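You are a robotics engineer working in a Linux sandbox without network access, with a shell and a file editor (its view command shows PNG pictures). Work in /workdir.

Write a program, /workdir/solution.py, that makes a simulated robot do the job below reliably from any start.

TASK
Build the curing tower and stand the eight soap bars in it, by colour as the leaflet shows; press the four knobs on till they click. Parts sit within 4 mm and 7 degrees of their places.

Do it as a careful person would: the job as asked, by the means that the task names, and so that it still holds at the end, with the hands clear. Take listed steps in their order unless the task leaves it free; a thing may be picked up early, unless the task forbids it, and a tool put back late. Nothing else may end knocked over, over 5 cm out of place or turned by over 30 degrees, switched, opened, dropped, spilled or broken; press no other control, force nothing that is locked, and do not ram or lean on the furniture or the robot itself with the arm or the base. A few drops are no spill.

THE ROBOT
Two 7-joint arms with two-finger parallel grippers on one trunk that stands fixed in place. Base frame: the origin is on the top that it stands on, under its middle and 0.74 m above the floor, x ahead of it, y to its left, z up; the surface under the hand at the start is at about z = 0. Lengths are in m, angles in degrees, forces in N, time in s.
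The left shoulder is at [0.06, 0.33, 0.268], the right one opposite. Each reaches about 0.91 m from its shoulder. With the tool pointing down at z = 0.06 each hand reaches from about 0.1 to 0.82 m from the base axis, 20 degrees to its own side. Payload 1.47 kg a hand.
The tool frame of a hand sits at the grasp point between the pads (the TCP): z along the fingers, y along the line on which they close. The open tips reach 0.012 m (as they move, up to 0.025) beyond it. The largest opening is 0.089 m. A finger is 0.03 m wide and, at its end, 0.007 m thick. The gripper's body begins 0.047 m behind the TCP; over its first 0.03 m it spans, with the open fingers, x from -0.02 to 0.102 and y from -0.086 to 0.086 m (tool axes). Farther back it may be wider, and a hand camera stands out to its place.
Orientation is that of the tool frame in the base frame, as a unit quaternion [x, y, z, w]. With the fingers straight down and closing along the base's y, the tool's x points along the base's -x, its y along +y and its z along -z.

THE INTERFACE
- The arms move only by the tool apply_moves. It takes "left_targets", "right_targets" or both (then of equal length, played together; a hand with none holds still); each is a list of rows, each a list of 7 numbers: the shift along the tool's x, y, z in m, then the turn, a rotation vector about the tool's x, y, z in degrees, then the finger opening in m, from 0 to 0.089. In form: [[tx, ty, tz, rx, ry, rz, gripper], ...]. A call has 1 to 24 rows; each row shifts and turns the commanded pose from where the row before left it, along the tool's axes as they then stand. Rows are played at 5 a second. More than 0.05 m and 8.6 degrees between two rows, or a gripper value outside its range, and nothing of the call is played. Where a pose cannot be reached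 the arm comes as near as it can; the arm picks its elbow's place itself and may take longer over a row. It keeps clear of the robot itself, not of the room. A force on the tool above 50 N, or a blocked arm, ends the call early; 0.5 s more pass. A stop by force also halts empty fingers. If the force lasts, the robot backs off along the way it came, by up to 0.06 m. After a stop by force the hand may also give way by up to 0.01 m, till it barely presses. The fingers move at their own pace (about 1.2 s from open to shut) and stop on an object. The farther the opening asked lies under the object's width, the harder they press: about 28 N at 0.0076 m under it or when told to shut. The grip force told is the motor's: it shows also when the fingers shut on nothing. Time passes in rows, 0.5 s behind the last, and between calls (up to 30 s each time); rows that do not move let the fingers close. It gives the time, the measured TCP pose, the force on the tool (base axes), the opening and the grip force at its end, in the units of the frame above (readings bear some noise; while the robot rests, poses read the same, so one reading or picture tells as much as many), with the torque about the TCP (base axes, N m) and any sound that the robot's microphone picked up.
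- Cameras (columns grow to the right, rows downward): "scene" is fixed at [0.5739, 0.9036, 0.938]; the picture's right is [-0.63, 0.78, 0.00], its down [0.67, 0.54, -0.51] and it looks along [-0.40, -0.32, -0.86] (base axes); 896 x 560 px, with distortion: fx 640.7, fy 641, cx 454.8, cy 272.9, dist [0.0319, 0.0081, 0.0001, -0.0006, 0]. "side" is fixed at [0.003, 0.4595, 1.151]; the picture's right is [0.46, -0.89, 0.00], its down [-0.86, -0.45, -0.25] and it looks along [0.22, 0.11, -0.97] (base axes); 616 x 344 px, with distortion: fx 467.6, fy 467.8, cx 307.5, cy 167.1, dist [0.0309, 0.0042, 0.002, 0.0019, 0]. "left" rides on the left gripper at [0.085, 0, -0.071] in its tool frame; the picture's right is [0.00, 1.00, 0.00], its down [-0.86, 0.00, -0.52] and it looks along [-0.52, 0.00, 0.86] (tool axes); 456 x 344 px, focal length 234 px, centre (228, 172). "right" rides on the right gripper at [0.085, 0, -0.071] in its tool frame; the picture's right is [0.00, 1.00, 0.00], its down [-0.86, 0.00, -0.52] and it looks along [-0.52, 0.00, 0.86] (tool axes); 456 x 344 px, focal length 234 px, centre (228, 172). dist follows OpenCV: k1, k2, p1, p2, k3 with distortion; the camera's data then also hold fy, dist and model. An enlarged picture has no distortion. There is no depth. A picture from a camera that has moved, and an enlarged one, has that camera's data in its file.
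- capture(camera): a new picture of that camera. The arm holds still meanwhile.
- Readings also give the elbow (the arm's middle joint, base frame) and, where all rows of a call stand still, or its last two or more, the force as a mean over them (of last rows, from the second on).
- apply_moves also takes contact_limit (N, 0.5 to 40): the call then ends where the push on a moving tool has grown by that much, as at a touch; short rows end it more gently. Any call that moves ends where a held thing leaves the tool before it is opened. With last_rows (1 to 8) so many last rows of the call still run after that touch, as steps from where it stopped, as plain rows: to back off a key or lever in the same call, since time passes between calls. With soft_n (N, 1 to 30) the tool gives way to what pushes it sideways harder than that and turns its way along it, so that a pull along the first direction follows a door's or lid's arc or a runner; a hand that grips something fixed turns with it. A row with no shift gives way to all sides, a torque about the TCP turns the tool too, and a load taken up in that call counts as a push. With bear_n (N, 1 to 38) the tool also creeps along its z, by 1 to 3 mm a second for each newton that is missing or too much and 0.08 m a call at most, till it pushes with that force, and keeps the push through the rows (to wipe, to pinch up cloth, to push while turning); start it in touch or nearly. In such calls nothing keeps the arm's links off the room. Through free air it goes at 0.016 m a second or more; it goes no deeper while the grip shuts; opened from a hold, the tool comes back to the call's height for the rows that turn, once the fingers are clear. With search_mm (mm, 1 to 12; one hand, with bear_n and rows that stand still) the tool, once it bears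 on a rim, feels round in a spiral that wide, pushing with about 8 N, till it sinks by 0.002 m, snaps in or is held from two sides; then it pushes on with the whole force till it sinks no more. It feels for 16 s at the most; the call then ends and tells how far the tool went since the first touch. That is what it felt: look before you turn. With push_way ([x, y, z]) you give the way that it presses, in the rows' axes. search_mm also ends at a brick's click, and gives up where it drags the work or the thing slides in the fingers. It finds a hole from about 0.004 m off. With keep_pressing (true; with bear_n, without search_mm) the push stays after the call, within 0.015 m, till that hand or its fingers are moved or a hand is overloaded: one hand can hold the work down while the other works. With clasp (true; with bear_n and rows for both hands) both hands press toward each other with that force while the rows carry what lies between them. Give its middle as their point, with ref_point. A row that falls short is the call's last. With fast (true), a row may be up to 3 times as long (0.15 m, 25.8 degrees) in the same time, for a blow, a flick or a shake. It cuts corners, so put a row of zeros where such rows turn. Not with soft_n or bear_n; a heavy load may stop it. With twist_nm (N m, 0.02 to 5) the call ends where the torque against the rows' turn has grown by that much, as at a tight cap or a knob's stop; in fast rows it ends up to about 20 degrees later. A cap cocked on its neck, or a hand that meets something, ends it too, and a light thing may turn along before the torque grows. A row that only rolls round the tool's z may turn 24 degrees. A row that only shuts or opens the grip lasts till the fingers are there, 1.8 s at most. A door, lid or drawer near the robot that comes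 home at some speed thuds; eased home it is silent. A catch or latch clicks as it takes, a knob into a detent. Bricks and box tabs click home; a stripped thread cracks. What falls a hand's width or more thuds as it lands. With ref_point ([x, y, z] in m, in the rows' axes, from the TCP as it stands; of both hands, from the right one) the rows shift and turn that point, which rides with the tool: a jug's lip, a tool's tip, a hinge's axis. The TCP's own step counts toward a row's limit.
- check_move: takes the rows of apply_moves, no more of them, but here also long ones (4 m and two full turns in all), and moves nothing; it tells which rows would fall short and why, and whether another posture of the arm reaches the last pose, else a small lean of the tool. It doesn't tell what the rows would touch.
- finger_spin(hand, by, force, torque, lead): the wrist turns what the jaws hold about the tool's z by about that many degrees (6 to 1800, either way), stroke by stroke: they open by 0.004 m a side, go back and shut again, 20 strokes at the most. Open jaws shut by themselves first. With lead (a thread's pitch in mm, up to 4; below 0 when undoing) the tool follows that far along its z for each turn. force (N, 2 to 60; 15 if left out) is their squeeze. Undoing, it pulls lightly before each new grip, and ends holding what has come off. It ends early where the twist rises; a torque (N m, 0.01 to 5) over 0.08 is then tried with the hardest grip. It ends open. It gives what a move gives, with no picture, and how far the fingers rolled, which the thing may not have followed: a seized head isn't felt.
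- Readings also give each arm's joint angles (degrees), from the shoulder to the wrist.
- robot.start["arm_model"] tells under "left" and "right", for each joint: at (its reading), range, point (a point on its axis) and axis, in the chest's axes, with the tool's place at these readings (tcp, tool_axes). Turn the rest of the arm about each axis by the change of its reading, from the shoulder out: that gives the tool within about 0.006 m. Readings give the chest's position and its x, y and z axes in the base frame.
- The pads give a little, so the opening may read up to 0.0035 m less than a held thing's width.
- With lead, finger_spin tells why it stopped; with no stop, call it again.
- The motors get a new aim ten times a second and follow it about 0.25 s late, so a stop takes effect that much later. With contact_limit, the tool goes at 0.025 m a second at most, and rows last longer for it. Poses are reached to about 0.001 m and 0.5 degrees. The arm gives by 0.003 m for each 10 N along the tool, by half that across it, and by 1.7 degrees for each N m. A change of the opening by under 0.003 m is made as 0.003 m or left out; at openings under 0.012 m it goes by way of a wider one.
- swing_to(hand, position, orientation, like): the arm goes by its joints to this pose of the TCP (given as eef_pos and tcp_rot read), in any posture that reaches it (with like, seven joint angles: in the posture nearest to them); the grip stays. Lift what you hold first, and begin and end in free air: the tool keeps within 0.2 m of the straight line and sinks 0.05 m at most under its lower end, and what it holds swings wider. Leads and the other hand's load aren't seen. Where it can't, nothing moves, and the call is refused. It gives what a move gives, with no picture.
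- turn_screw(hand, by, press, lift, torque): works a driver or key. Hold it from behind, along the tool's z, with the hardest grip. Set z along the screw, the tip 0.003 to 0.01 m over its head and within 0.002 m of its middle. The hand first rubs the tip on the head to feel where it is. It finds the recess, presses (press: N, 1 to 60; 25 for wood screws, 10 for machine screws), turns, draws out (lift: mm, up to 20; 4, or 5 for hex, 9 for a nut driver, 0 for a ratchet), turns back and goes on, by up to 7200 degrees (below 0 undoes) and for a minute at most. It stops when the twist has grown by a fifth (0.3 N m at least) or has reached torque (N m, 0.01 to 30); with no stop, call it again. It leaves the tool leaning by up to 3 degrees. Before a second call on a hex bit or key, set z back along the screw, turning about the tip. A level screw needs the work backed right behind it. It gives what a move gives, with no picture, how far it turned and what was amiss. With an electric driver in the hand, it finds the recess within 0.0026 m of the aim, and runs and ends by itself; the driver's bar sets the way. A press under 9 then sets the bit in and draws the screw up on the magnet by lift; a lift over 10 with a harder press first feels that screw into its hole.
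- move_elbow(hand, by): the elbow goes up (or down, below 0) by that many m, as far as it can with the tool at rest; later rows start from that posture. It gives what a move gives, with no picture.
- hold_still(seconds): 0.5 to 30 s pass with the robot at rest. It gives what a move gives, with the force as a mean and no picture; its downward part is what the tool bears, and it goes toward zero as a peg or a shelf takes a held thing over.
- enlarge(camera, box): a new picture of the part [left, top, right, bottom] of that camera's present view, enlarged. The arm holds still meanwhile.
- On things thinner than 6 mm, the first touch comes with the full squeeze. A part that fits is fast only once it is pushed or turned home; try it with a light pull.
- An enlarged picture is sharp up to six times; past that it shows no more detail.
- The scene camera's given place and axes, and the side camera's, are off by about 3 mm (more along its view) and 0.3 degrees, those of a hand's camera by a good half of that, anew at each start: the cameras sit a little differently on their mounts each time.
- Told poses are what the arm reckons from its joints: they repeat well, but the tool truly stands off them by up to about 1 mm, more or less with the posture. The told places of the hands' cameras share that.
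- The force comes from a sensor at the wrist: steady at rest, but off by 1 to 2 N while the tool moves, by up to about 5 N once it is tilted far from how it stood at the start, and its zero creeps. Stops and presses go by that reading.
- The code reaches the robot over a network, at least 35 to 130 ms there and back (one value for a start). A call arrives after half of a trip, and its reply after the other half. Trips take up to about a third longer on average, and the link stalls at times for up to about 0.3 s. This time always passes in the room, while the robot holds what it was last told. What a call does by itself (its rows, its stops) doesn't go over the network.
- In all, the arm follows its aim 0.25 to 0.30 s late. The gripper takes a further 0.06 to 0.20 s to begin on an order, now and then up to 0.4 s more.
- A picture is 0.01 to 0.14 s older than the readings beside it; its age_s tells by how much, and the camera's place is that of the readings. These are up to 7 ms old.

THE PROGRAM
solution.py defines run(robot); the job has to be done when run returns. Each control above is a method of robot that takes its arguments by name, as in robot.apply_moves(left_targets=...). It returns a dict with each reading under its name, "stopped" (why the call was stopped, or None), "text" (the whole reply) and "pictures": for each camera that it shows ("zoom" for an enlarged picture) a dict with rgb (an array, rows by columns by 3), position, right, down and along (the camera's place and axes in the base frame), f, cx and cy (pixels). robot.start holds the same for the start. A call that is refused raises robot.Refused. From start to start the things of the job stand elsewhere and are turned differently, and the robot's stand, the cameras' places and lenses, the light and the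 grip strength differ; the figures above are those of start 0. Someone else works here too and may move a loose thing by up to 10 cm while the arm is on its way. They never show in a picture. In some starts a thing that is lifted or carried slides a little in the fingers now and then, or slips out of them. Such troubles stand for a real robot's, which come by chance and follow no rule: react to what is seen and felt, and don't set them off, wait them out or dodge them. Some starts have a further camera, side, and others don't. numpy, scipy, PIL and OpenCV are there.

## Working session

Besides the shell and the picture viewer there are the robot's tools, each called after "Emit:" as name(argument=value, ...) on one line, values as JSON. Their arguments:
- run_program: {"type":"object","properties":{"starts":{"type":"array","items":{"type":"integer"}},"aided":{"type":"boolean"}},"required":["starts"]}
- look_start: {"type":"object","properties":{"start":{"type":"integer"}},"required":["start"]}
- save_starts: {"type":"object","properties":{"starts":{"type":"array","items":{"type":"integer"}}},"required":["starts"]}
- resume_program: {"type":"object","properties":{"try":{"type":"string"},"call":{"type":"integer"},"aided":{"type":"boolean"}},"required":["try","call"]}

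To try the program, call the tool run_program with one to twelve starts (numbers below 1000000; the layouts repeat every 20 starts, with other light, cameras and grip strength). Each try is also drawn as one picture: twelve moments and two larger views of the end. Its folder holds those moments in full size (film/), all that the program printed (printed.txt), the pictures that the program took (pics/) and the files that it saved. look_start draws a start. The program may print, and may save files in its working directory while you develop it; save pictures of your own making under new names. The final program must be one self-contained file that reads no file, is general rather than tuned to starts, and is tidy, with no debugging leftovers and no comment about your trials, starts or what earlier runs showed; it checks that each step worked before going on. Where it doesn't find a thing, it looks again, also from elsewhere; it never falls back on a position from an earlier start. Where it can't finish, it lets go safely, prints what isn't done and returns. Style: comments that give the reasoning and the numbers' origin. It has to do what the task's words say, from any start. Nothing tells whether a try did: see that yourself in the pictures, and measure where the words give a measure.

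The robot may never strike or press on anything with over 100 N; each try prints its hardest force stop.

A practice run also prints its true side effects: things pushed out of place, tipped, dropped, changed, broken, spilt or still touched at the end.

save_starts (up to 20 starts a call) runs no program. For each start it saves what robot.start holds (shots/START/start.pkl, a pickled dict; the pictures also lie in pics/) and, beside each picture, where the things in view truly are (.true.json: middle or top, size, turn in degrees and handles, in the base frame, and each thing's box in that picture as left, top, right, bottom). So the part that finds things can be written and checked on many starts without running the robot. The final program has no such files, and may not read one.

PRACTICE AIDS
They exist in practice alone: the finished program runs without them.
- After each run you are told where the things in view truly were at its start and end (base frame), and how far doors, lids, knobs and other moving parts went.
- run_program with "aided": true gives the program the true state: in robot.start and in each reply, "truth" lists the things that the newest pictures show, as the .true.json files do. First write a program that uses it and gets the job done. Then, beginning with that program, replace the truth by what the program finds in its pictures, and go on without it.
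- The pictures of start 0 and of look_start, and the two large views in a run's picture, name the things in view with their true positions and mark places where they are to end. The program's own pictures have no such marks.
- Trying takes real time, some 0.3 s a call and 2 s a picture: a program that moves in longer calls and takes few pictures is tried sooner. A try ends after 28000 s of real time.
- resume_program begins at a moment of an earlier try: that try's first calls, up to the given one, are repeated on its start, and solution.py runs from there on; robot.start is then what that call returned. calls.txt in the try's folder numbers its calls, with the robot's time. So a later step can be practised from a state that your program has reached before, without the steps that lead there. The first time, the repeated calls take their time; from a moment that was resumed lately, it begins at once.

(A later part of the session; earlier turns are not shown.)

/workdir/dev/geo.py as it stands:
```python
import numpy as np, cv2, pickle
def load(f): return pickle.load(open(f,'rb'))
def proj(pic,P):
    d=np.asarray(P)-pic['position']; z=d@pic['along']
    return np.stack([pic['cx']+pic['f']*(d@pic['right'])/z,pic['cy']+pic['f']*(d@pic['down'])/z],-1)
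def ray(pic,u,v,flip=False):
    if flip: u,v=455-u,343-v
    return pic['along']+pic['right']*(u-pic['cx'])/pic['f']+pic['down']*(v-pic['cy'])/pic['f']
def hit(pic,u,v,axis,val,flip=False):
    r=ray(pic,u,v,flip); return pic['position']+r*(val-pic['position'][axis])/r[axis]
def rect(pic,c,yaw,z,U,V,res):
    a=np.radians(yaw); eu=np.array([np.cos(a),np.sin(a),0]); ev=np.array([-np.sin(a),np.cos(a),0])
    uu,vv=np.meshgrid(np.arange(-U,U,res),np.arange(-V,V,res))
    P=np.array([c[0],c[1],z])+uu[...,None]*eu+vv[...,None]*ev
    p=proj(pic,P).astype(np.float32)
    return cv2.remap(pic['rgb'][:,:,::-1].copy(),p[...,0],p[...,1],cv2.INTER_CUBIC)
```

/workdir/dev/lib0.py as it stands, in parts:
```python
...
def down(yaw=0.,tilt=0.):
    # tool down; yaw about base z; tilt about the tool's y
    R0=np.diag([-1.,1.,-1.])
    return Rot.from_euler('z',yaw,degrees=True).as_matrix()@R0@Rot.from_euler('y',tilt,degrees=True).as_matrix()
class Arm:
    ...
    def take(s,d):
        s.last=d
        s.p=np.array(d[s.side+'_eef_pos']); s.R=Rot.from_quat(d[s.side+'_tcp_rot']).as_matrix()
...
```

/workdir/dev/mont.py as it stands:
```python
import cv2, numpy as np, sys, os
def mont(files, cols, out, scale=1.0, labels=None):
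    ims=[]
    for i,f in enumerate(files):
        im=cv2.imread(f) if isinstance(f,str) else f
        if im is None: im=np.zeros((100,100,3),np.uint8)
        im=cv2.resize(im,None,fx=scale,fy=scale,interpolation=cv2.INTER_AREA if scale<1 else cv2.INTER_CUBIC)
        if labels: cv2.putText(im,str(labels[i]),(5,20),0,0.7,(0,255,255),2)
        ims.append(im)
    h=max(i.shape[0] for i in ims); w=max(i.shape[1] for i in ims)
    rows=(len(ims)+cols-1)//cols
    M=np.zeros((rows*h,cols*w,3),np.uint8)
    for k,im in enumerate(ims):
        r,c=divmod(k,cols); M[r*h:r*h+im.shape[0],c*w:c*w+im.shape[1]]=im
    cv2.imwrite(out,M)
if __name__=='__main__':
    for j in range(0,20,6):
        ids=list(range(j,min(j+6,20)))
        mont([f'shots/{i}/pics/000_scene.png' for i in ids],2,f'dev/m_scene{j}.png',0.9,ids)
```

View /workdir/dev/v.png

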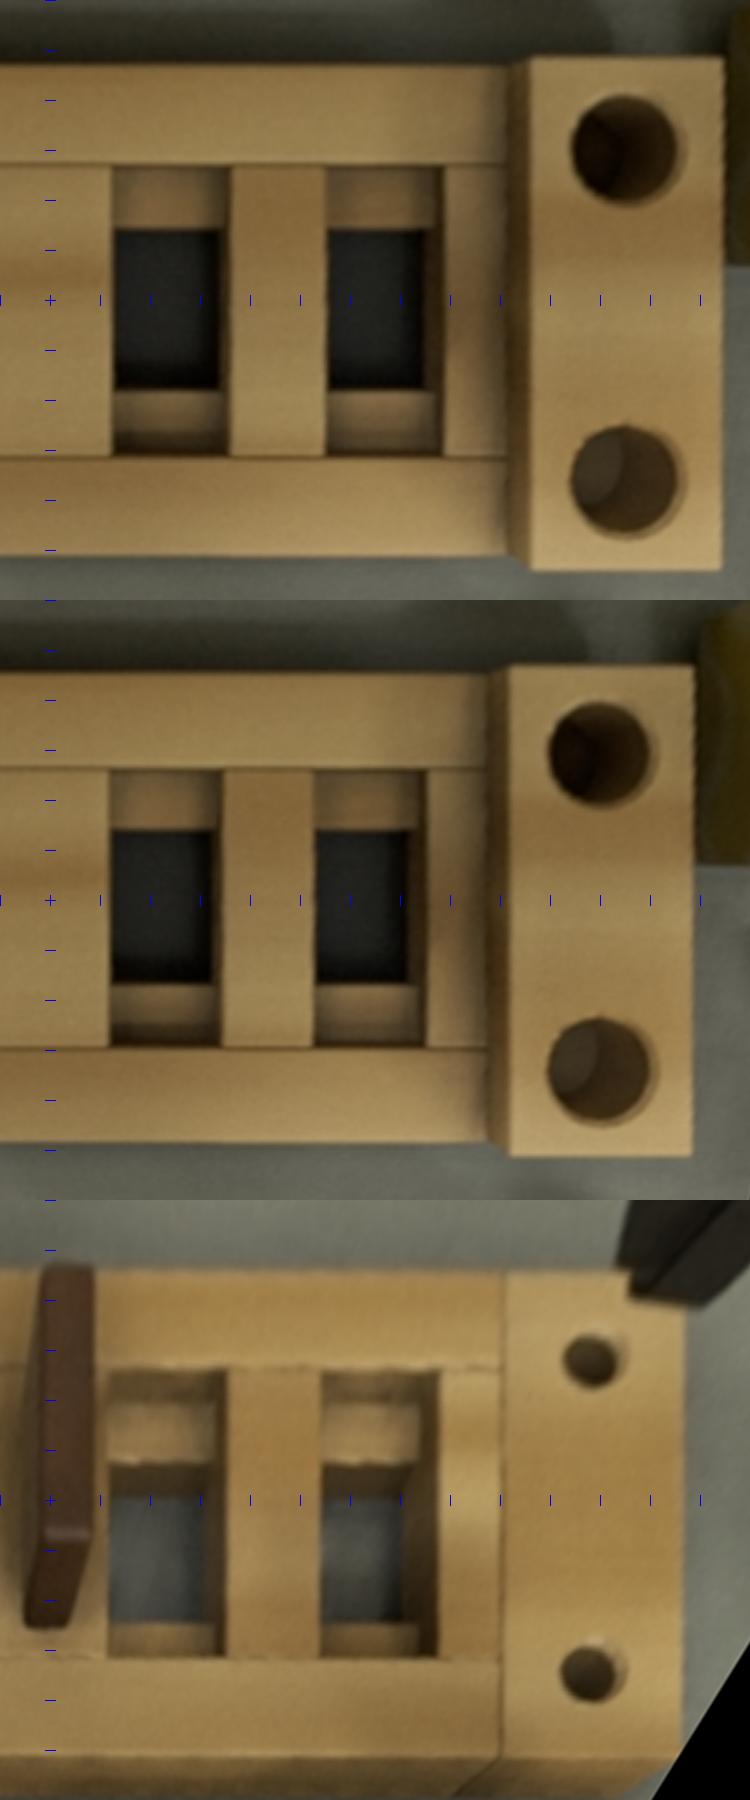

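```bash
cd /workdir
cat > dev/kin.py <<'E'
import numpy as np
from scipy.spatial.transform import Rotation as Rot
SH={'left':np.array([0.06,0.33,0.268]),'right':np.array([0.06,-0.33,0.268])}
SG={'left':np.array([-1,1,-1,1,-1,1,-1.]),'right':np.ones(7)}
UP=np.array([0.0525,0,0.293]); FO=np.array([-0.0775,0,0.3425]); HA=np.array([-0.076,0,0.247])
LO=np.radians([-175,-116,-175,-3,-175,-95,-175]); HI=np.radians([175,118,175,181,175,178,175])
FLIP=np.diag([-1.,-1,1])
def rz(a):
    a=np.asarray(a,float);c,s,o=np.cos(a),np.sin(a),np.zeros_like(a)
    return np.stack([c,-s,o,s,c,o,o,o,o+1],-1).reshape(a.shape+(3,3))
def ry(a):
    a=np.asarray(a,float);c,s,o=np.cos(a),np.sin(a),np.zeros_like(a)
    return np.stack([c,o,s,o,o+1,o,-s,o,c],-1).reshape(a.shape+(3,3))
def fk(side,q):
    q=np.asarray(q)*SG[side]; R=[rz(q[...,0])]
    for j in range(1,7): R.append(R[-1]@(ry if j%2 else rz)(q[...,j]))
    S=np.broadcast_to(SH[side],q.shape[:-1]+(3,)); E=S+R[2]@UP; W=E+R[3]@FO; T=W+R[5]@HA
    R[6]=R[6]@FLIP
    return R,[S,S,E,E,W,W,T]
def ik(side,p,R,q7):
    """p (...,3), R (...,3,3), q7 (...) -> q (2,...,7), NaN where none"""
    R6=R@FLIP@rz(-q7*SG[side][6]); d=p-R6@HA-SH[side]
    L=np.linalg.norm(d,axis=-1); a,b=np.linalg.norm(UP),np.linalg.norm(FO)
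    with np.errstate(invalid='ignore'):
        q4=np.arccos((L*L-a*a-b*b)/(2*a*b))+np.arctan2(UP[0],UP[2])-np.arctan2(FO[0],FO[2])
        d4=np.einsum('...ji,j->...i',ry(q4),UP)+FO
        d6=np.einsum('...ji,...j->...i',R6,d)
        ph=np.arctan2(-d6[...,0],d6[...,2]); dq=np.arccos(d4[...,2]/np.hypot(d6[...,0],d6[...,2]))
    out=[]
    for s in (1,-1):
        q6=ph+s*dq; d5=np.einsum('...ij,...j->...i',ry(q6),d6)
        q5=np.arctan2(d4[...,1],d4[...,0])-np.arctan2(d5[...,1],d5[...,0])
        R3=R6@ry(-q6)@rz(-q5)@ry(-q4)
        for t in (1,-1):
            q2=t*np.arccos(np.clip(R3[...,2,2],-1,1))
            q1=np.arctan2(t*R3[...,1,2],t*R3[...,0,2]); q3=np.arctan2(t*R3[...,2,1],-t*R3[...,2,0])
            q=np.stack([q1,q2,q3,q4,q5,q6,q7*SG[side][6]+0*q1],-1)*SG[side]
            w=(q+np.pi)%(2*np.pi)-np.pi; w[...,3]=q4
            w[~((w>=LO)&(w<=HI)).all(-1)]=np.nan
            out.append(w)
    return np.array(out)
def natural(side,p,R):
    q=ik(side,np.array(p),R,np.radians(np.arange(-170,171,2.))).reshape(-1,7); q=q[np.isfinite(q[:,0])]
    if not len(q): return None
    c=q[:,2]**2+0.3*q[:,4]**2+0.02*(q**2).sum(1)
    return q[np.argmin(c)]
E
python3 - <<'E'
import sys; sys.path.insert(0,'dev')
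from kin import *
np.set_printoptions(precision=4,suppress=True)
q=np.radians([-70.5, -39.9, 14.1, 140.8, 32.6, 67.5, 111.6]); R,P=fk('left',q); print(P[6],P[2],Rot.from_matrix(R[6]).as_quat())
print(np.degrees(ik('left',P[6],R[6],q[6])))
q=np.radians([137.3, -103.3, -59.2, 140.0, -81.9, 61.8, -172.7]); R,P=fk('right',q); print(P[6],P[2],Rot.from_matrix(R[6]).as_quat())
print(np.degrees(ik('right',P[6],R[6],q[6])))
print(np.degrees(natural('left',[0.3,0.33,0.2],np.diag([-1.,1,-1]))))
E
cat dev/lib0.py dev/kin.py > solution.py; cat >> solution.py <<'E'
import time
def run(robot):
    np.set_printoptions(precision=2,suppress=True,linewidth=200)
    L=Arm(robot,'left')
    def swing(p,R):
        q=natural('left',p,R); t=time.time(); t0=L.last['time_s']
        d=robot.swing_to(hand='left',position=list(map(float,p)),orientation=[float(v) for v in Rot.from_matrix(R).as_quat()],like=[float(v) for v in np.degrees(q)]); L.take(d)
        print('swing',np.degrees(q),np.array(d['left_joint angles'])-np.degrees(q),err(p,R),round(d['time_s']-t0,1),round(time.time()-t,1),d['stopped'])
        return d
    def err(p,R): return np.r_[(L.p-p)*1000,np.degrees(Rot.from_matrix(L.R@R.T).as_rotvec())]
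    d=swing([0.3,0.6,0.3],down(0)); print(d['text'][:200], '...', d['text'][-300:])
    for p,R in (([0.3,0.5,0.22],down(90)),([0.21,0.33,0.22],down(0,20)),([0.4,0.2,0.25],down(-90,0))):
        p=np.array(p); swing(p,R)
        # open-loop small steps from the commanded pose
        for k,st in enumerate([[0,0,0]]*2+[[.0003,0,0]]*5+[[-.0003,0,0]]*5+[[0,.0003,0]]*5+[[0,-.0003,0]]*5+[[0,0,.02]]*2+[[0,0,-.02]]*2):
            p=p+R@st; t=time.time()
            L.take(robot.apply_moves(left_targets=[[*st,0,0,0,0.089]])); print(st,err(p,R),np.array(L.last['left_joint angles']),round(time.time()-t,1))
        L.take(robot.hold_still(seconds=2)); print('still',err(p,R))
E
```

```text
[0.3299 0.5593 0.3193] [0.0224 0.1854 0.5254] [-0.0004  0.9766  0.0019  0.2151]
[[   nan    nan    nan    nan    nan    nan    nan]
 [   nan    nan    nan    nan    nan    nan    nan]
 [ 109.5   39.9 -165.9  140.8   32.6   67.5  111.6]
 [ -70.5  -39.9   14.1  140.8   32.6   67.5  111.6]]
[0.3295 0.0498 0.3497] [ 0.3047 -0.4944  0.2268] [ 0.6193 -0.6151 -0.344  -0.3461]
[[   nan    nan    nan    nan    nan    nan    nan]
 [   nan    nan    nan    nan    nan    nan    nan]
 [ -42.7  103.3  120.8  140.   -81.9   61.8 -172.7]
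 [ 137.3 -103.3  -59.2  140.   -81.9   61.8 -172.7]]
[  14.7936  -49.211   -13.0153  159.721   -10.5183   69.0771 -170.    ]
```

Emit:
run_program(starts=[0], aided=true)

```text
start 0: the program ran to its end; ended at 91 s after 85 calls; force stops 0; side effects: none; picture: runs/005_start0/film.png
truly, at the start (base frame, m): tower base middle [0.215, 0.5, 0.017], turned -90.0 degrees; slatted shelf middle [0.359, 0.511, 0.019], turned -97.0 degrees; tower post middle [0.24, 0.306, 0.066], turned -90.0 degrees; tower post middle [0.24, 0.254, 0.066], turned -90.0 degrees; tower post middle [0.24, 0.202, 0.066], turned -90.0 degrees; tower post middle [0.24, 0.15, 0.066], turned -90.0 degrees; purple soap bar middle [0.098, 0.617, 0.024], turned -63.0 degrees; green soap bar middle [0.368, 0.701, 0.024], turned -133.0 degrees; green soap bar middle [0.071, 0.744, 0.024], turned 135.0 degrees; purple soap bar middle [0.39, 0.781, 0.024], turned 155.0 degrees; yellow soap bar middle [0.179, 0.754, 0.024], turned -112.0 degrees; pink soap bar middle [0.268, 0.84, 0.024], turned -87.0 degrees; pink soap bar middle [0.159, 0.687, 0.024], turned -115.0 degrees; yellow soap bar middle [0.251, 0.658, 0.024], turned -89.0 degrees; post knob middle [0.09, 0.446, 0.012], turned 23.0 degrees; post knob middle [0.34, 0.319, 0.012], turned -11.0 degrees
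truly, at the end (base frame, m): tower base middle [0.215, 0.5, 0.017], turned -90.0 degrees; slatted shelf middle [0.359, 0.511, 0.019], turned -97.0 degrees; tower post middle [0.24, 0.306, 0.066], turned -90.0 degrees; tower post middle [0.24, 0.254, 0.066], turned -90.0 degrees; tower post middle [0.24, 0.202, 0.066], turned -90.0 degrees; tower post middle [0.24, 0.15, 0.066], turned -90.0 degrees; purple soap bar middle [0.098, 0.617, 0.024], turned -63.0 degrees; green soap bar middle [0.368, 0.701, 0.024], turned -133.0 degrees; green soap bar middle [0.071, 0.744, 0.024], turned 135.0 degrees; purple soap bar middle [0.39, 0.781, 0.024], turned 155.0 degrees; yellow soap bar middle [0.179, 0.754, 0.024], turned -112.0 degrees; pink soap bar middle [0.268, 0.84, 0.024], turned -87.0 degrees; pink soap bar middle [0.159, 0.687, 0.024], turned -115.0 degrees; yellow soap bar middle [0.251, 0.658, 0.024], turned -89.0 degrees; post knob middle [0.09, 0.446, 0.012], turned 23.0 degrees; post knob middle [0.34, 0.319, 0.012], turned -11.0 degrees
34.4   1.4  66.9 109.7] 0.5
[0.0003, 0, 0] [ 0.   -0.1  -0.6  -0.08  0.24 -0.  ] [ 17.4 -21.2   3.  134.4   1.4  66.9 109.7] 0.5
[0.0003, 0, 0] [ 0.   -0.4  -0.6  -0.08  0.24 -0.  ] [ 17.4 -21.2   3.  134.4   1.4  66.9 109.7] 0.4
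[0.0003, 0, 0] [ 0.   -0.7  -0.6  -0.08  0.24 -0.  ] [ 17.4 -21.2   3.  134.4   1.4  66.9 109.7] 0.4
[0.0003, 0, 0] [ 0.    0.4  -0.5  -0.08  0.24 -0.  ] [ 17.3 -21.3   2.8 134.4   1.3  66.9 109.5] 0.4
[0.0003, 0, 0] [ 0.    0.   -0.5  -0.08  0.24 -0.  ] [ 17.3 -21.3   2.9 134.4   1.3  66.9 109.5] 1.0
[-0.0003, 0, 0] [ 0.    0.3  -0.5  -0.08  0.24 -0.  ] [ 17.3 -21.3   2.9 134.4   1.3  66.9 109.5] 0.6
[-0.0003, 0, 0] [ 0.    0.6  -0.5  -0.08  0.24 -0.  ] [ 17.3 -21.3   2.9 134.4   1.3  66.9 109.5] 0.5
[-0.0003, 0, 0] [ 0.   -0.5  -0.6  -0.08  0.24 -0.  ] [ 17.4 -21.2   3.  134.4   1.4  66.9 109.7] 0.5
[-0.0003, 0, 0] [ 0.1  -0.1  -0.6  -0.08  0.24 -0.  ] [ 17.4 -21.2   3.  134.4   1.4  66.9 109.7] 0.5
[-0.0003, 0, 0] [ 0.1   0.2  -0.6  -0.08  0.24 -0.  ] [ 17.4 -21.2   3.  134.4   1.4  66.9 109.7] 0.5
[0, 0.0003, 0] [-0.3   0.2  -0.6  -0.08  0.24 -0.  ] [ 17.4 -21.2   3.  134.4   1.4  66.9 109.7] 1.0
[0, 0.0003, 0] [-0.5   0.2  -0.6  -0.08  0.24 -0.  ] [ 17.4 -21.2   3.  134.4   1.4  66.9 109.7] 0.5
[0, 0.0003, 0] [ 0.7   0.1   0.7  -0.08  0.08 -0.  ] [ 17.4 -21.    3.  134.    1.3  67.  109.6] 0.5
[0, 0.0003, 0] [ 0.2   0.1   0.4  -0.08  0.24 -0.  ] [ 17.4 -21.    3.  134.    1.3  67.  109.6] 0.5
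[0, 0.0003, 0] [-0.    0.1   0.4  -0.08  0.24 -0.  ] [ 17.4 -21.    3.  134.    1.3  67.  109.6] 0.5
[0, -0.0003, 0] [ 0.3   0.1   0.4  -0.08  0.24 -0.  ] [ 17.4 -21.    3.  134.    1.3  67.  109.6] 0.4
[0, -0.0003, 0] [ 0.6   0.1   0.4  -0.08  0.24 -0.  ] [ 17.4 -21.    3.  134.    1.3  67.  109.6] 1.0
[0, -0.0003, 0] [-0.   -0.6   0.2  -0.08  0.24 -0.  ] [ 17.4 -21.1   3.1 134.1   1.4  67.  109.7] 0.7
[0, -0.0003, 0] [-0.4   0.3   0.   -0.08  0.24 -0.  ] [ 17.4 -21.3   3.  134.3   1.4  67.1 109.6] 0.6
[0, -0.0003, 0] [ 0.    0.2   0.1  -0.08  0.24 -0.  ] [ 17.4 -21.2   3.  134.3   1.4  67.1 109.7] 0.6
[0, 0, 0.02] [-0.4   0.2   0.   -0.08  0.24 -0.  ] [ 17.3 -20.4   3.2 136.9   1.4  63.6 109.6] 0.6
[0, 0, 0.02] [-0.1   0.5  -0.2  -0.08  0.24 -0.  ] [ 17.1 -19.2   3.4 139.3   1.5  60.1 109.5] 0.6
[0, 0, -0.02] [-0.1   0.2  -0.4  -0.08  0.08 -0.  ] [ 17.  -20.4   3.5 137.    1.5  63.4 109.6] 0.8
[0, 0, -0.02] [-0.1   0.    0.4  -0.08  0.08 -0.  ] [ 16.9 -21.3   3.5 134.3   1.6  67.1 109.5] 0.3
still [ 0.1   0.1   0.4  -0.08  0.24 -0.  ]
```

```bash
cd /workdir; grep swing runs/005_start0/printed.txt; sed -n 16,48p runs/005_start0/printed.txt | cut -c1-130
```

```text
swing [-47.21 -22.92  -0.96 127.51  -0.39  75.4  132.  ] [ 0.21  0.02 -0.04  0.09 -0.11 -0.    0.2 ] [ 0.2  -0.3  -0.1   0.11  0.11  0.11] 1.9 0.9 None
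swing [ -32.75  -35.2    -2.25  149.54   -1.42   65.64 -124.  ] [-1.45 -0.2   1.25  0.16  0.72 -0.14 -0.8 ] [-0.2  -0.1  -0.1   0.24 -0.08 -0.16] 5.8 3.4 None
swing [  15.67  -50.46  -12.37  155.26   -6.33   94.45 -170.  ] [ 0.03 -0.34 -0.03  0.14 -0.07 -0.05 -0.2 ] [-0.1   0.1   0.3  -0.13 -0.19 -0.09] 1.9 1.0 None
swing [ 17.95 -21.31   2.63 134.38   1.04  66.91 110.  ] [-0.55  0.11  0.37  0.02  0.36 -0.01 -0.3 ] [ 0.1   0.2  -0.8  -0.08  0.24 -0.  ] 6.2 4.8 None
swing [ -32.75  -35.2    -2.25  149.54   -1.42   65.64 -124.  ] [-1.45 -0.2   1.25  0.16  0.72 -0.14 -0.8 ] [-0.2  -0.1  -0.1   0.
[0, 0, 0] [-0.2   0.   -0.1   0.16 -0.   -0.08] [ -34.2  -35.4   -0.9  149.7   -0.7   65.5 -124.8] 1.1
[0, 0, 0] [-0.2   0.   -0.1   0.16 -0.   -0.08] [ -34.2  -35.4   -0.9  149.7   -0.7   65.5 -124.8] 0.7
[0.0003, 0, 0] [-0.2   0.3  -0.1   0.16 -0.   -0.08] [ -34.2  -35.4   -0.9  149.7   -0.7   65.5 -124.8] 0.7
[0.0003, 0, 0] [ 0.3  -0.3  -0.2   0.16 -0.   -0.08] [ -34.1  -35.3   -0.8  149.7   -0.7   65.5 -124.6] 0.7
[0.0003, 0, 0] [ 0.2   0.1  -0.2   0.16 -0.   -0.08] [ -34.1  -35.3   -0.8  149.7   -0.7   65.5 -124.6] 0.7
[0.0003, 0, 0] [ 0.2   0.4  -0.2   0.16 -0.   -0.08] [ -34.1  -35.3   -0.8  149.7   -0.7   65.5 -124.6] 0.6
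[0.0003, 0, 0] [-0.6   0.2  -0.4   0.16 -0.   -0.08] [ -34.1  -35.6   -0.8  149.9   -0.7   65.6 -124.6] 1.0
[-0.0003, 0, 0] [-0.6   0.   -0.3   0.16 -0.   -0.08] [ -34.1  -35.6   -0.8  149.9   -0.7   65.6 -124.6] 0.7
[-0.0003, 0, 0] [ 0.2   0.   -0.1   0.16 -0.   -0.08] [ -34.1  -35.3   -0.9  149.7   -0.7   65.5 -124.6] 0.4
[-0.0003, 0, 0] [ 0.2  -0.3  -0.2   0.16 -0.   -0.08] [ -34.1  -35.3   -0.9  149.7   -0.7   65.5 -124.6] 0.3
[-0.0003, 0, 0] [ 0.2  -0.6  -0.2   0.16 -0.   -0.08] [ -34.1  -35.3   -0.9  149.7   -0.7   65.5 -124.6] 0.4
[-0.0003, 0, 0] [-0.5   0.   -0.3   0.16 -0.   -0.08] [ -34.2  -35.3   -1.   149.8   -0.7   65.5 -124.8] 0.4
[0, 0.0003, 0] [-0.1   0.   -0.3   0.16 -0.   -0.08] [ -34.2  -35.3   -1.   149.7   -0.7   65.5 -124.8] 1.0
[0, 0.0003, 0] [ 0.2   0.   -0.3   0.16 -0.   -0.08] [ -34.2  -35.3   -1.   149.7   -0.7   65.5 -124.8] 0.6
[0, 0.0003, 0] [ 0.5   0.   -0.3   0.16 -0.   -0.08] [ -34.2  -35.3   -1.   149.7   -0.7   65.5 -124.8] 0.7
[0, 0.0003, 0] [-0.4   0.2  -0.5   0.16 -0.   -0.08] [ -34.2  -35.6   -1.1  149.9   -0.8   65.6 -124.9] 0.6
[0, 0.0003, 0] [ 0.    0.2  -0.4   0.16 -0.   -0.08] [ -34.2  -35.6   -1.1  149.9   -0.8   65.6 -124.9] 0.7
[0, -0.0003, 0] [-0.3   0.2  -0.5   0.16 -0.   -0.08] [ -34.2  -35.6   -1.1  149.9   -0.8   65.6 -124.9] 0.7
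[0, -0.0003, 0] [ 0.6   0.   -0.3   0.16 -0.   -0.08] [ -34.1  -35.3   -1.   149.8   -0.8   65.5 -124.7] 0.7
[0, -0.0003, 0] [ 0.2   0.   -0.4   0.16 -0.   -0.08] [ -34.1  -35.3   -1.   149.8   -0.8   65.5 -124.7] 0.4
[0, -0.0003, 0] [-0.1   0.   -0.4   0.16 -0.   -0.08] [ -34.1  -35.3   -1.   149.8   -0.8   65.5 -124.7] 0.4
[0, -0.0003, 0] [-0.4   0.   -0.4   0.16 -0.   -0.08] [ -34.1  -35.3   -1.   149.8   -0.8   65.5 -124.7] 0.4
[0, 0, 0.02] [-0.7  -0.2  -0.1   0.16 -0.   -0.08] [ -33.9  -34.2   -1.3  152.3   -0.9   61.9 -124.6] 0.5
[0, 0, 0.02] [ 0.1   0.    0.1   0.16 -0.   -0.08] [ -33.7  -32.6   -1.5  154.7   -1.1   57.8 -124.5] 0.5
[0, 0, -0.02] [-0.5  -0.4  -0.5   0.24 -0.08 -0.08] [ -33.4  -34.3   -1.7  152.5   -1.2   61.7 -124.4] 1.0
[0, 0, -0.02] [-0.3   0.2  -0.1   0.24 -0.08 -0.08] [ -34.7  -35.3   -0.5  149.7   -0.4   65.4 -125. ] 0.5
still [-0.2   0.2  -0.4   0.16 -0.   -0.08]
swing [  15.67  -50.46  -12.37  155.26   -6.33   94.45 -170.  ] [ 0.03 -0.34 -0.03  0.14 -0.07 -0.05 -0.2 ] [-0.1   0.1   0.3  -0.
[0, 0, 0] [-0.1   0.3   0.1  -0.23 -0.08  0.04] [  15.6  -50.6  -12.5  155.4   -6.3   94.4 -170.1] 0.8
[0, 0, 0] [-0.1   0.3   0.1  -0.23 -0.08  0.04] [  15.6  -50.6  -12.5  155.4   -6.3   94.4 -170.1] 0.4
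[0.0003, 0, 0] [ 0.18  0.3  -0.   -0.23 -0.08  0.04] [  16.9  -50.8  -13.5  155.3   -6.9   94.5 -169.3] 0.4
[0.0003, 0, 0] [ 0.46  0.2  -0.11 -0.23 -0.08  0.04] [  19.5  -51.4  -15.6  155.3   -8.    94.8 -167.5] 0.5
```

```bash
cd /workdir
cat > dev/body.py <<'E'
from kin import *
# link index, x,y,z, r   (frames: R[j], origin P[j])
LINKS=np.array([
 [0,0,0,-0.085,0.048],[0,0,0.03,-0.06,0.045],[0,0,0.055,-0.04,0.042],[0,0,0.055,0,0.045],
 [1,0,0,0,0.05],[1,0,-0.03,0.0,0.048],[1,0,-0.03,0.06,0.045],[1,0,0,0.11,0.048],[1,0,0,0.16,0.048],
 [2,-0.0525,0,-0.085,0.046],[2,-0.03,0.03,-0.05,0.045],[2,0,0.045,0,0.045],
 [3,0,0,0,0.046],[3,0,-0.03,0,0.045],[3,-0.04,-0.03,0.05,0.045],[3,-0.0775,0,0.1,0.044],[3,-0.0775,0,0.15,0.042],
 [4,0,0,-0.14,0.04],[4,0,0.03,-0.09,0.035],[4,0,0.05,-0.04,0.032],[4,0,0.05,0,0.034],
 [5,0,0,0,0.045],[5,-0.04,0,0.0,0.045],[5,-0.076,0,0.0,0.042],[5,-0.076,0,0.05,0.04]])
def spheres(side,q,L=LINKS):
    R,P=fk(side,q)
    return np.stack([P[int(l[0])]+R[int(l[0])]@l[1:4] for l in L],-2),L[:,4]
E
cat > dev/ov.py <<'E'
import sys; sys.path.insert(0,'dev')
from geo import *; from body import *
from mont import mont
def draw(pic,qs):
    im=pic['rgb'][:,:,::-1].copy()
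    for side,q in qs.items():
        C,r=spheres(side,np.radians(q))
        for c,rr,l in zip(C,r,LINKS):
            z=(c-pic['position'])@pic['along']
            if z<0.1: continue
            u=proj(pic,c); col=[(0,0,255),(0,200,0),(255,0,0),(0,200,255),(255,0,255),(255,255,0)][int(l[0])]
            cv2.circle(im,(int(u[0]),int(u[1])),int(pic['f']*rr/z),col,1)
    return im
ims=[]
for st,c in ((1,'scene'),(6,'scene'),(15,'scene'),(0,'side')):
    s=load(f'shots/{st}/start.pkl'); im=draw(s['pictures'][c],{k:s[k+'_joint angles'] for k in('left','right')})
    ims.append(im[:420,{1:300,6:100,15:0,0:0}[st]:][:,:620])
mont(ims,2,'dev/v.png',1)
E
python3 dev/ov.py
```

```text
(no output)
```

View /workdir/dev/v.png

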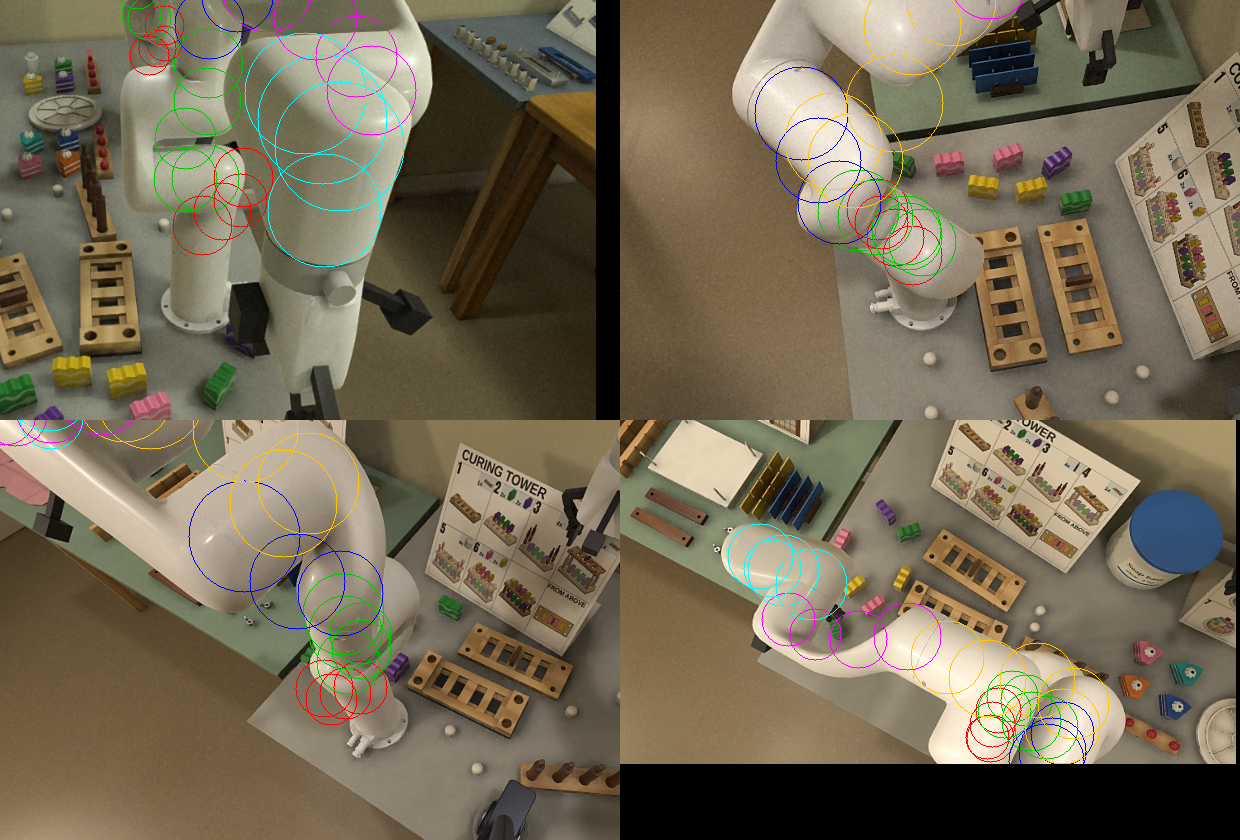

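```bash
cd /workdir; cat > dev/body.py <<'E'
from kin import *
# link index, x,y,z, r   (frames: R[j], origin P[j])
LINKS=np.array([
 [0,0,0,-0.075,0.048],[0,0,0,0,0.052],
 [1,0,-0.07,0,0.052],[1,0,-0.075,0.06,0.048],[1,0,-0.06,0.12,0.05],[1,0,0,0.125,0.05],[1,0,0,0.175,0.048],
 [2,-0.04,0,-0.07,0.048],[2,0,0,0,0.052],
 [3,0,0.07,0,0.052],[3,-0.035,0.065,0.05,0.048],[3,-0.07,0.04,0.085,0.046],[3,-0.0775,0,0.1,0.046],[3,-0.0775,0,0.16,0.044],
 [4,0,0.01,-0.14,0.04],[4,0,0.05,-0.095,0.036],[4,0,0.065,-0.045,0.036],[4,0,0.06,0,0.04],
 [5,0,0,0,0.046],[5,-0.04,0,0.0,0.042],[5,-0.076,0,0.0,0.042],[5,-0.076,0,0.05,0.04]])
def spheres(side,q,L=LINKS):
    R,P=fk(side,q); m=np.array([1,1 if side=='left' else -1,1])
    return np.stack([P[int(l[0])]+R[int(l[0])]@(l[1:4]*m) for l in L],-2),L[:,4]
E
python3 - <<'E'
s=open('dev/ov.py').read()
s=s.replace("((1,'scene'),(6,'scene'),(15,'scene'),(0,'side'))","((1,'scene'),(10,'scene'),(15,'side'),(0,'side'))").replace("{1:300,6:100,15:0,0:0}","{1:300,10:0,15:0,0:0}")
open('dev/ov.py','w').write(s)
E
python3 dev/ov.py
```

```text
(no output)
```

View /workdir/dev/v.png

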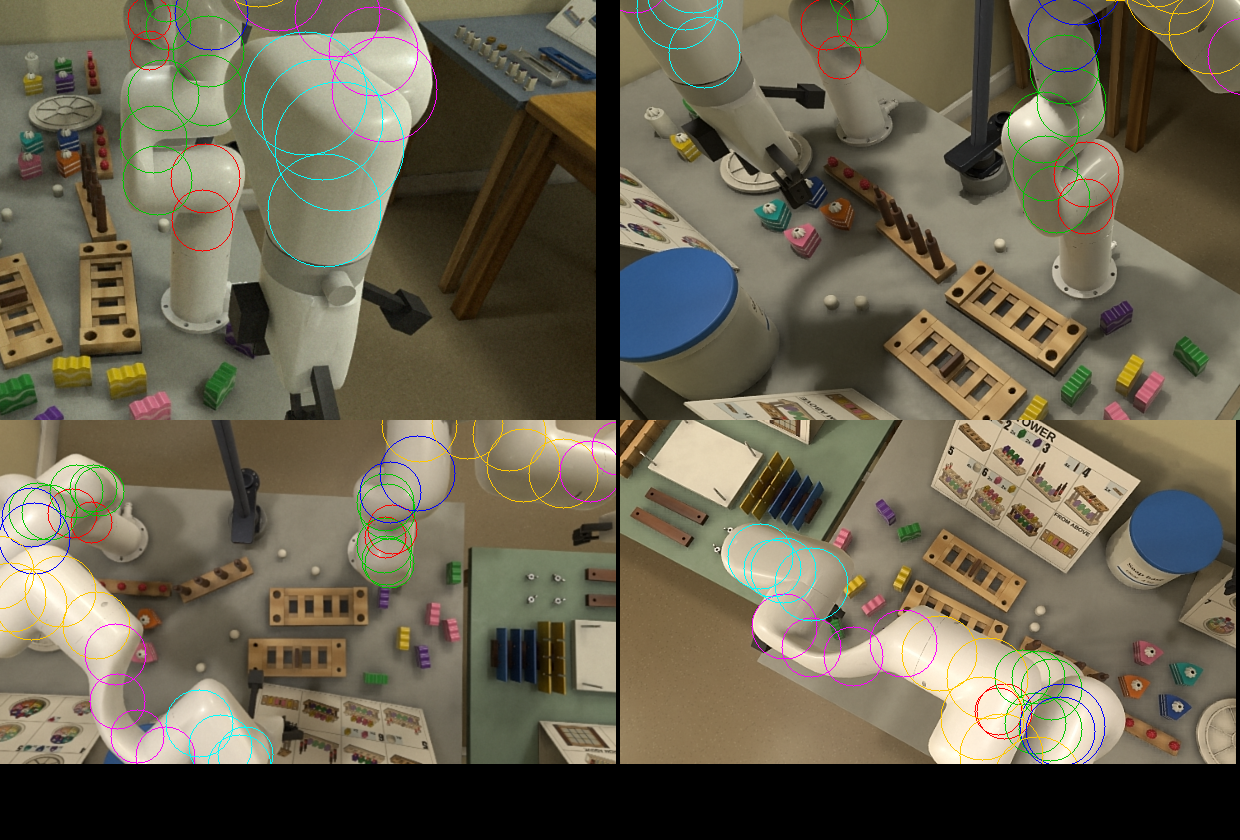

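```bash
cd /workdir; python3 - <<'E'
import sys; sys.path.insert(0,'dev')
from geo import *
np.set_printoptions(precision=3,suppress=True)
def uray(pic,u,v):
    if 'dist' in pic:
        K=np.array([[pic['f'],0,pic['cx']],[0,pic['fy'],pic['cy']],[0,0,1]])
        x,y=cv2.undistortPoints(np.array([[[u,v]]],float),K,pic['dist'])[0,0]
        r=pic['along']+pic['right']*x+pic['down']*y
    else: r=ray(pic,u,v)
    return r/np.linalg.norm(r)
def tri(*obs):
    A=np.zeros((3,3));b=np.zeros(3)
    for pic,u,v in obs:
        r=uray(pic,u,v);M=np.eye(3)-np.outer(r,r);A+=M;b+=M@pic['position']
    return np.linalg.solve(A,b)
def fl(pic,u,v,z=0):
    r=uray(pic,u,v); return pic['position']+r*(z-pic['position'][2])/r[2]
P=load('shots/0/start.pkl')['pictures']; a0=load('runs/002_start0/a0.pkl')
f=lambda u,v:(a0,455-u/1.5,343-v/1.5)
print('TR',tri((P['scene'],27,297),f(616,114)),'BR',tri((P['scene'],212,317),f(583,397)),'BL',tri((P['scene'],375,517),f(216,356),(P['side'],311,64)))
print('tub',tri((P['side'],559,114),(P['right'],355,236)),fl(P['side'],604,114,0.19),fl(P['side'],514,114,0.19))
P=load('shots/12/start.pkl')['pictures'];Q=load('shots/15/start.pkl')['pictures'];S=load('shots/6/start.pkl')['pictures']
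print('mast foot',fl(P['scene'],187/.9,412/.9),fl(P['scene'],273/.9,412/.9))
for n,u,v in (('plate+x',285,345),('plate-x',127,340),('pole0',218,350),('pole1',133,200)):
    r=uray(P['scene'],u/.9,v/.9); print(n,P['scene']['position']+r*(0-P['scene']['position'][1])/r[1])
# leaflet panels 2 and the finished tower in each layout, from the best fixed camera
from mont import mont
ims=[]
for i in range(20):
    ims.append(load(f'shots/{i}/start.pkl')['pictures']['side']['rgb'][:,:,::-1].copy())
mont(ims,4,'dev/v.png',0.7,list(range(20)))
E
```

```text
TR [0.606 0.278 0.265] BR [0.456 0.298 0.005] BL [0.516 0.716 0.005]
tub [0.574 0.146 0.181] [0.619 0.062 0.19 ] [0.532 0.23  0.19 ]
mast foot [-0.057 -0.013  0.   ] [0.051 0.005 0.   ]
plate+x [ 0.085 -0.     0.13 ]
plate-x [-0.117  0.     0.105]
pole0 [-0.     0.     0.107]
pole1 [-0.05   0.     0.308]
```

View /workdir/dev/v.png

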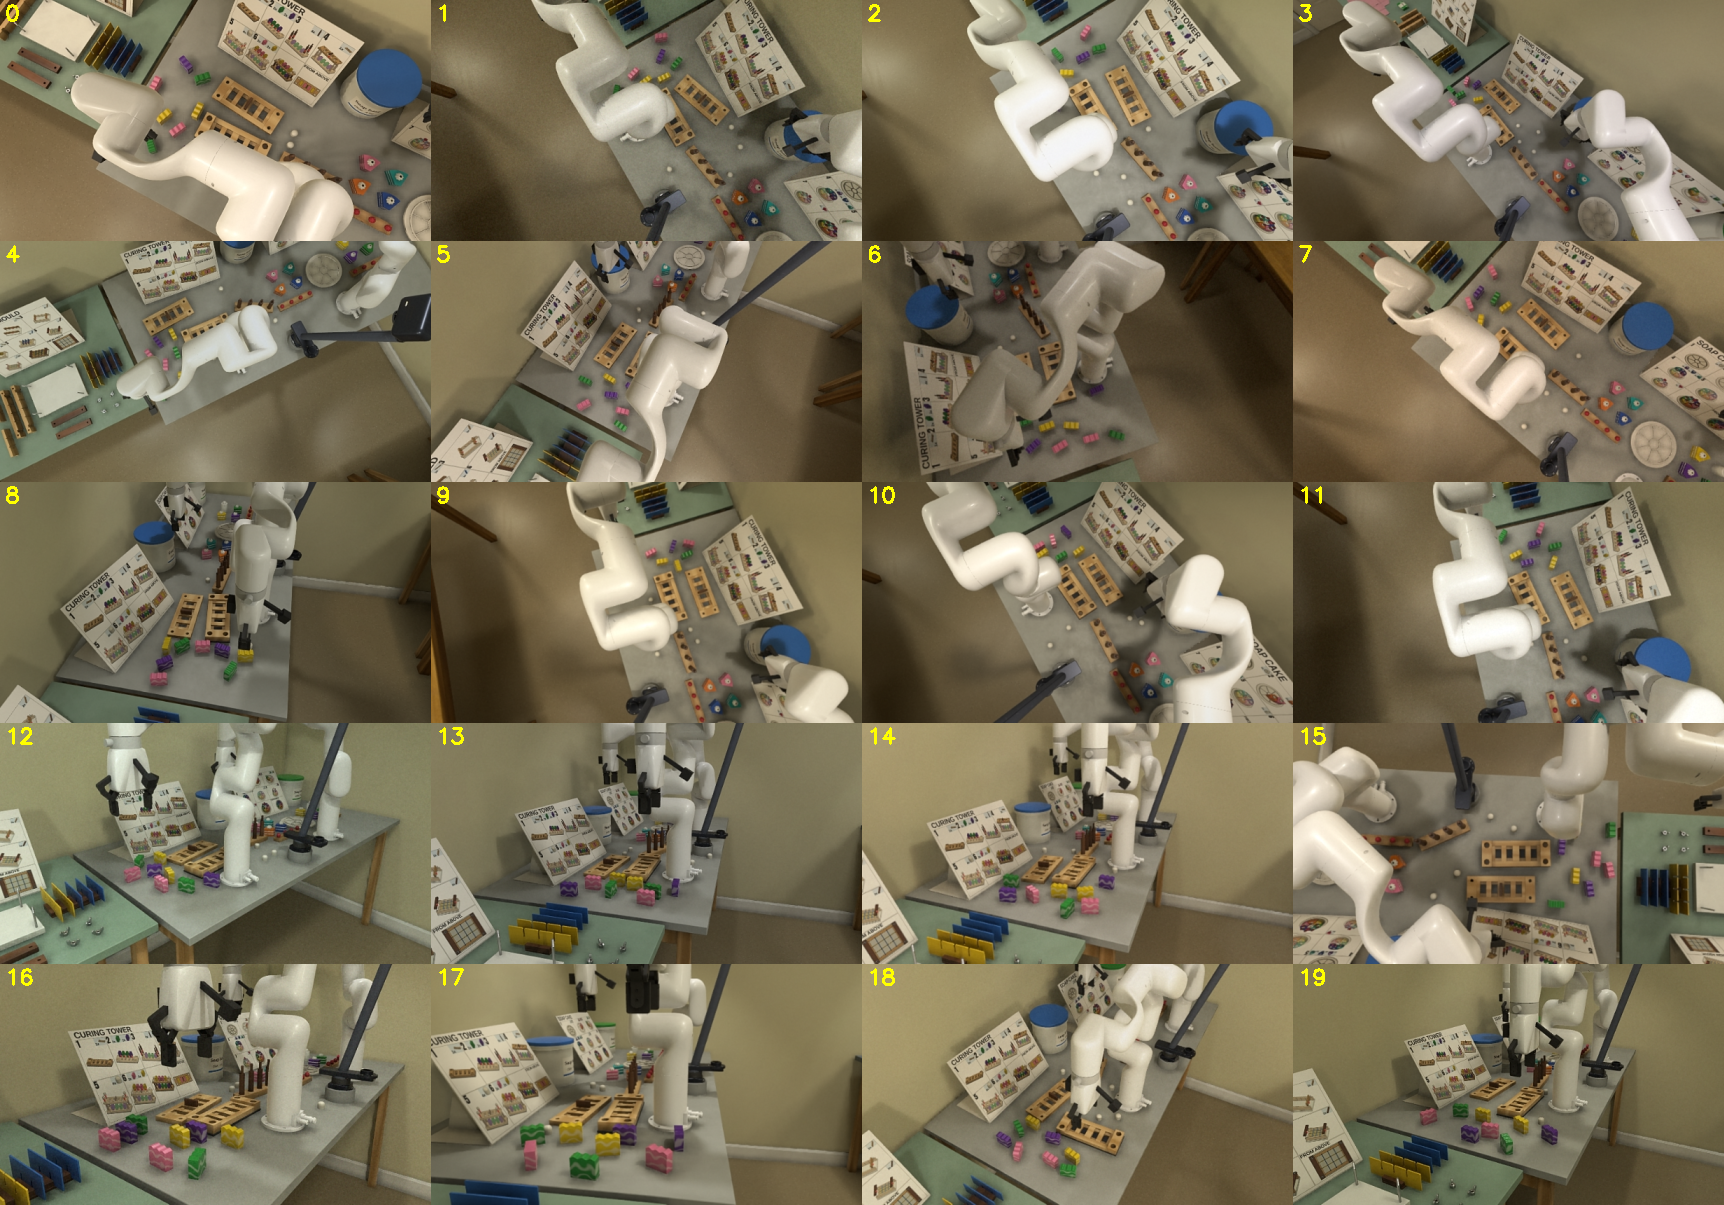

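```bash
cd /workdir
cat dev/lib0.py dev/kin.py > solution.py; cat >> solution.py <<'E'
CR=np.array([[0,1,0],[-0.856,0,-0.517],[-0.517,0,0.856]]).T
def lookpose(c,t,dn):
    c=np.array(c);a=np.array(t)-c;a/=np.linalg.norm(a);d=np.array([np.cos(np.radians(dn)),np.sin(np.radians(dn)),0]);d-=a*(a@d);d/=np.linalg.norm(d)
    R=Rot.from_matrix(np.c_[np.cross(d,a),d,a]@CR.T).as_matrix(); return c-R@[0.085,0,-0.071],R
def run(robot):
    def swing(side,p,R):
        q=natural(side,p,R)
        d=robot.swing_to(hand=side,position=list(map(float,p)),orientation=[float(v) for v in Rot.from_matrix(R).as_quat()],like=[float(v) for v in np.degrees(q)])
        if d['stopped']: print(d['stopped'])
        return d
    def shot(side,name):
        d=robot.capture(camera=side); p=d['pictures'][side]; p['truth']=d.get('truth'); p['read']={k:v for k,v in d.items() if k not in('pictures','truth','text')}
        pickle.dump(p,open(name+'.pkl','wb'))
    swing('right',[0.4,-0.4,0.36],down(170))
    for i,v in enumerate([((0.25,0.72,0.42),(0.2,0.64,0),-120),((0.38,0.45,0.42),(0.28,0.42,0),-160),((0.38,0.15,0.42),(0.28,0.18,0),155)]):
        swing('left',*lookpose(*v)); shot('left',f'L{i}')
    swing('left',[0.33,0.45,0.34],down(60)); swing('left',[0.33,0.45,0.34],down(0,-10)); shot('left','L3')
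    swing('left',[0.07,0.73,0.34],down(0))
    for i,v in enumerate([((0.25,-0.12,0.42),(0.14,-0.08,0),-160),((0.22,0.1,0.42),(0.12,0.12,0),-150)]):
        swing('right',*lookpose(*v)); shot('right',f'R{i}')
E
```

```text
(no output)
```

Emit:
run_program(starts=[0], aided=true)

```text
start 0: the program ran to its end; ended at 28 s after 15 calls; force stops 0; side effects: none; picture: runs/006_start0/film.png
truly, at the start (base frame, m): tower base middle [0.215, 0.5, 0.017], turned -90.0 degrees; slatted shelf middle [0.359, 0.511, 0.019], turned -97.0 degrees; tower post middle [0.24, 0.306, 0.066], turned -90.0 degrees; tower post middle [0.24, 0.254, 0.066], turned -90.0 degrees; tower post middle [0.24, 0.202, 0.066], turned -90.0 degrees; tower post middle [0.24, 0.15, 0.066], turned -90.0 degrees; purple soap bar middle [0.098, 0.617, 0.024], turned -63.0 degrees; green soap bar middle [0.368, 0.701, 0.024], turned -133.0 degrees; green soap bar middle [0.071, 0.744, 0.024], turned 135.0 degrees; purple soap bar middle [0.39, 0.781, 0.024], turned 155.0 degrees; yellow soap bar middle [0.179, 0.754, 0.024], turned -112.0 degrees; pink soap bar middle [0.268, 0.84, 0.024], turned -87.0 degrees; pink soap bar middle [0.159, 0.687, 0.024], turned -115.0 degrees; yellow soap bar middle [0.251, 0.658, 0.024], turned -89.0 degrees; post knob middle [0.09, 0.446, 0.012], turned 23.0 degrees; post knob middle [0.34, 0.319, 0.012], turned -11.0 degrees
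truly, at the end (base frame, m): tower base middle [0.215, 0.5, 0.017], turned -90.0 degrees; slatted shelf middle [0.359, 0.511, 0.019], turned -97.0 degrees; tower post middle [0.24, 0.306, 0.066], turned -90.0 degrees; tower post middle [0.24, 0.254, 0.066], turned -90.0 degrees; tower post middle [0.24, 0.202, 0.066], turned -90.0 degrees; tower post middle [0.24, 0.15, 0.066], turned -90.0 degrees; purple soap bar middle [0.098, 0.617, 0.024], turned -63.0 degrees; green soap bar middle [0.368, 0.701, 0.024], turned -133.0 degrees; green soap bar middle [0.071, 0.744, 0.024], turned 135.0 degrees; purple soap bar middle [0.39, 0.781, 0.024], turned 155.0 degrees; yellow soap bar middle [0.179, 0.754, 0.024], turned -112.0 degrees; pink soap bar middle [0.268, 0.84, 0.024], turned -87.0 degrees; pink soap bar middle [0.159, 0.687, 0.024], turned -115.0 degrees; yellow soap bar middle [0.251, 0.658, 0.024], turned -89.0 degrees; post knob middle [0.09, 0.446, 0.012], turned 23.0 degrees; post knob middle [0.34, 0.319, 0.012], turned -11.0 degrees
```

```bash
cd /workdir; python3 - <<'E'
import sys; sys.path.insert(0,'dev')
from geo import *; from mont import mont
n=['L0','L1','L2','L3','R0','R1']
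mont([load(f'runs/006_start0/{k}.pkl')['rgb'][:,:,::-1].copy() for k in n],3,'dev/v.png',1,n)
E
```

```text
(no output)
```

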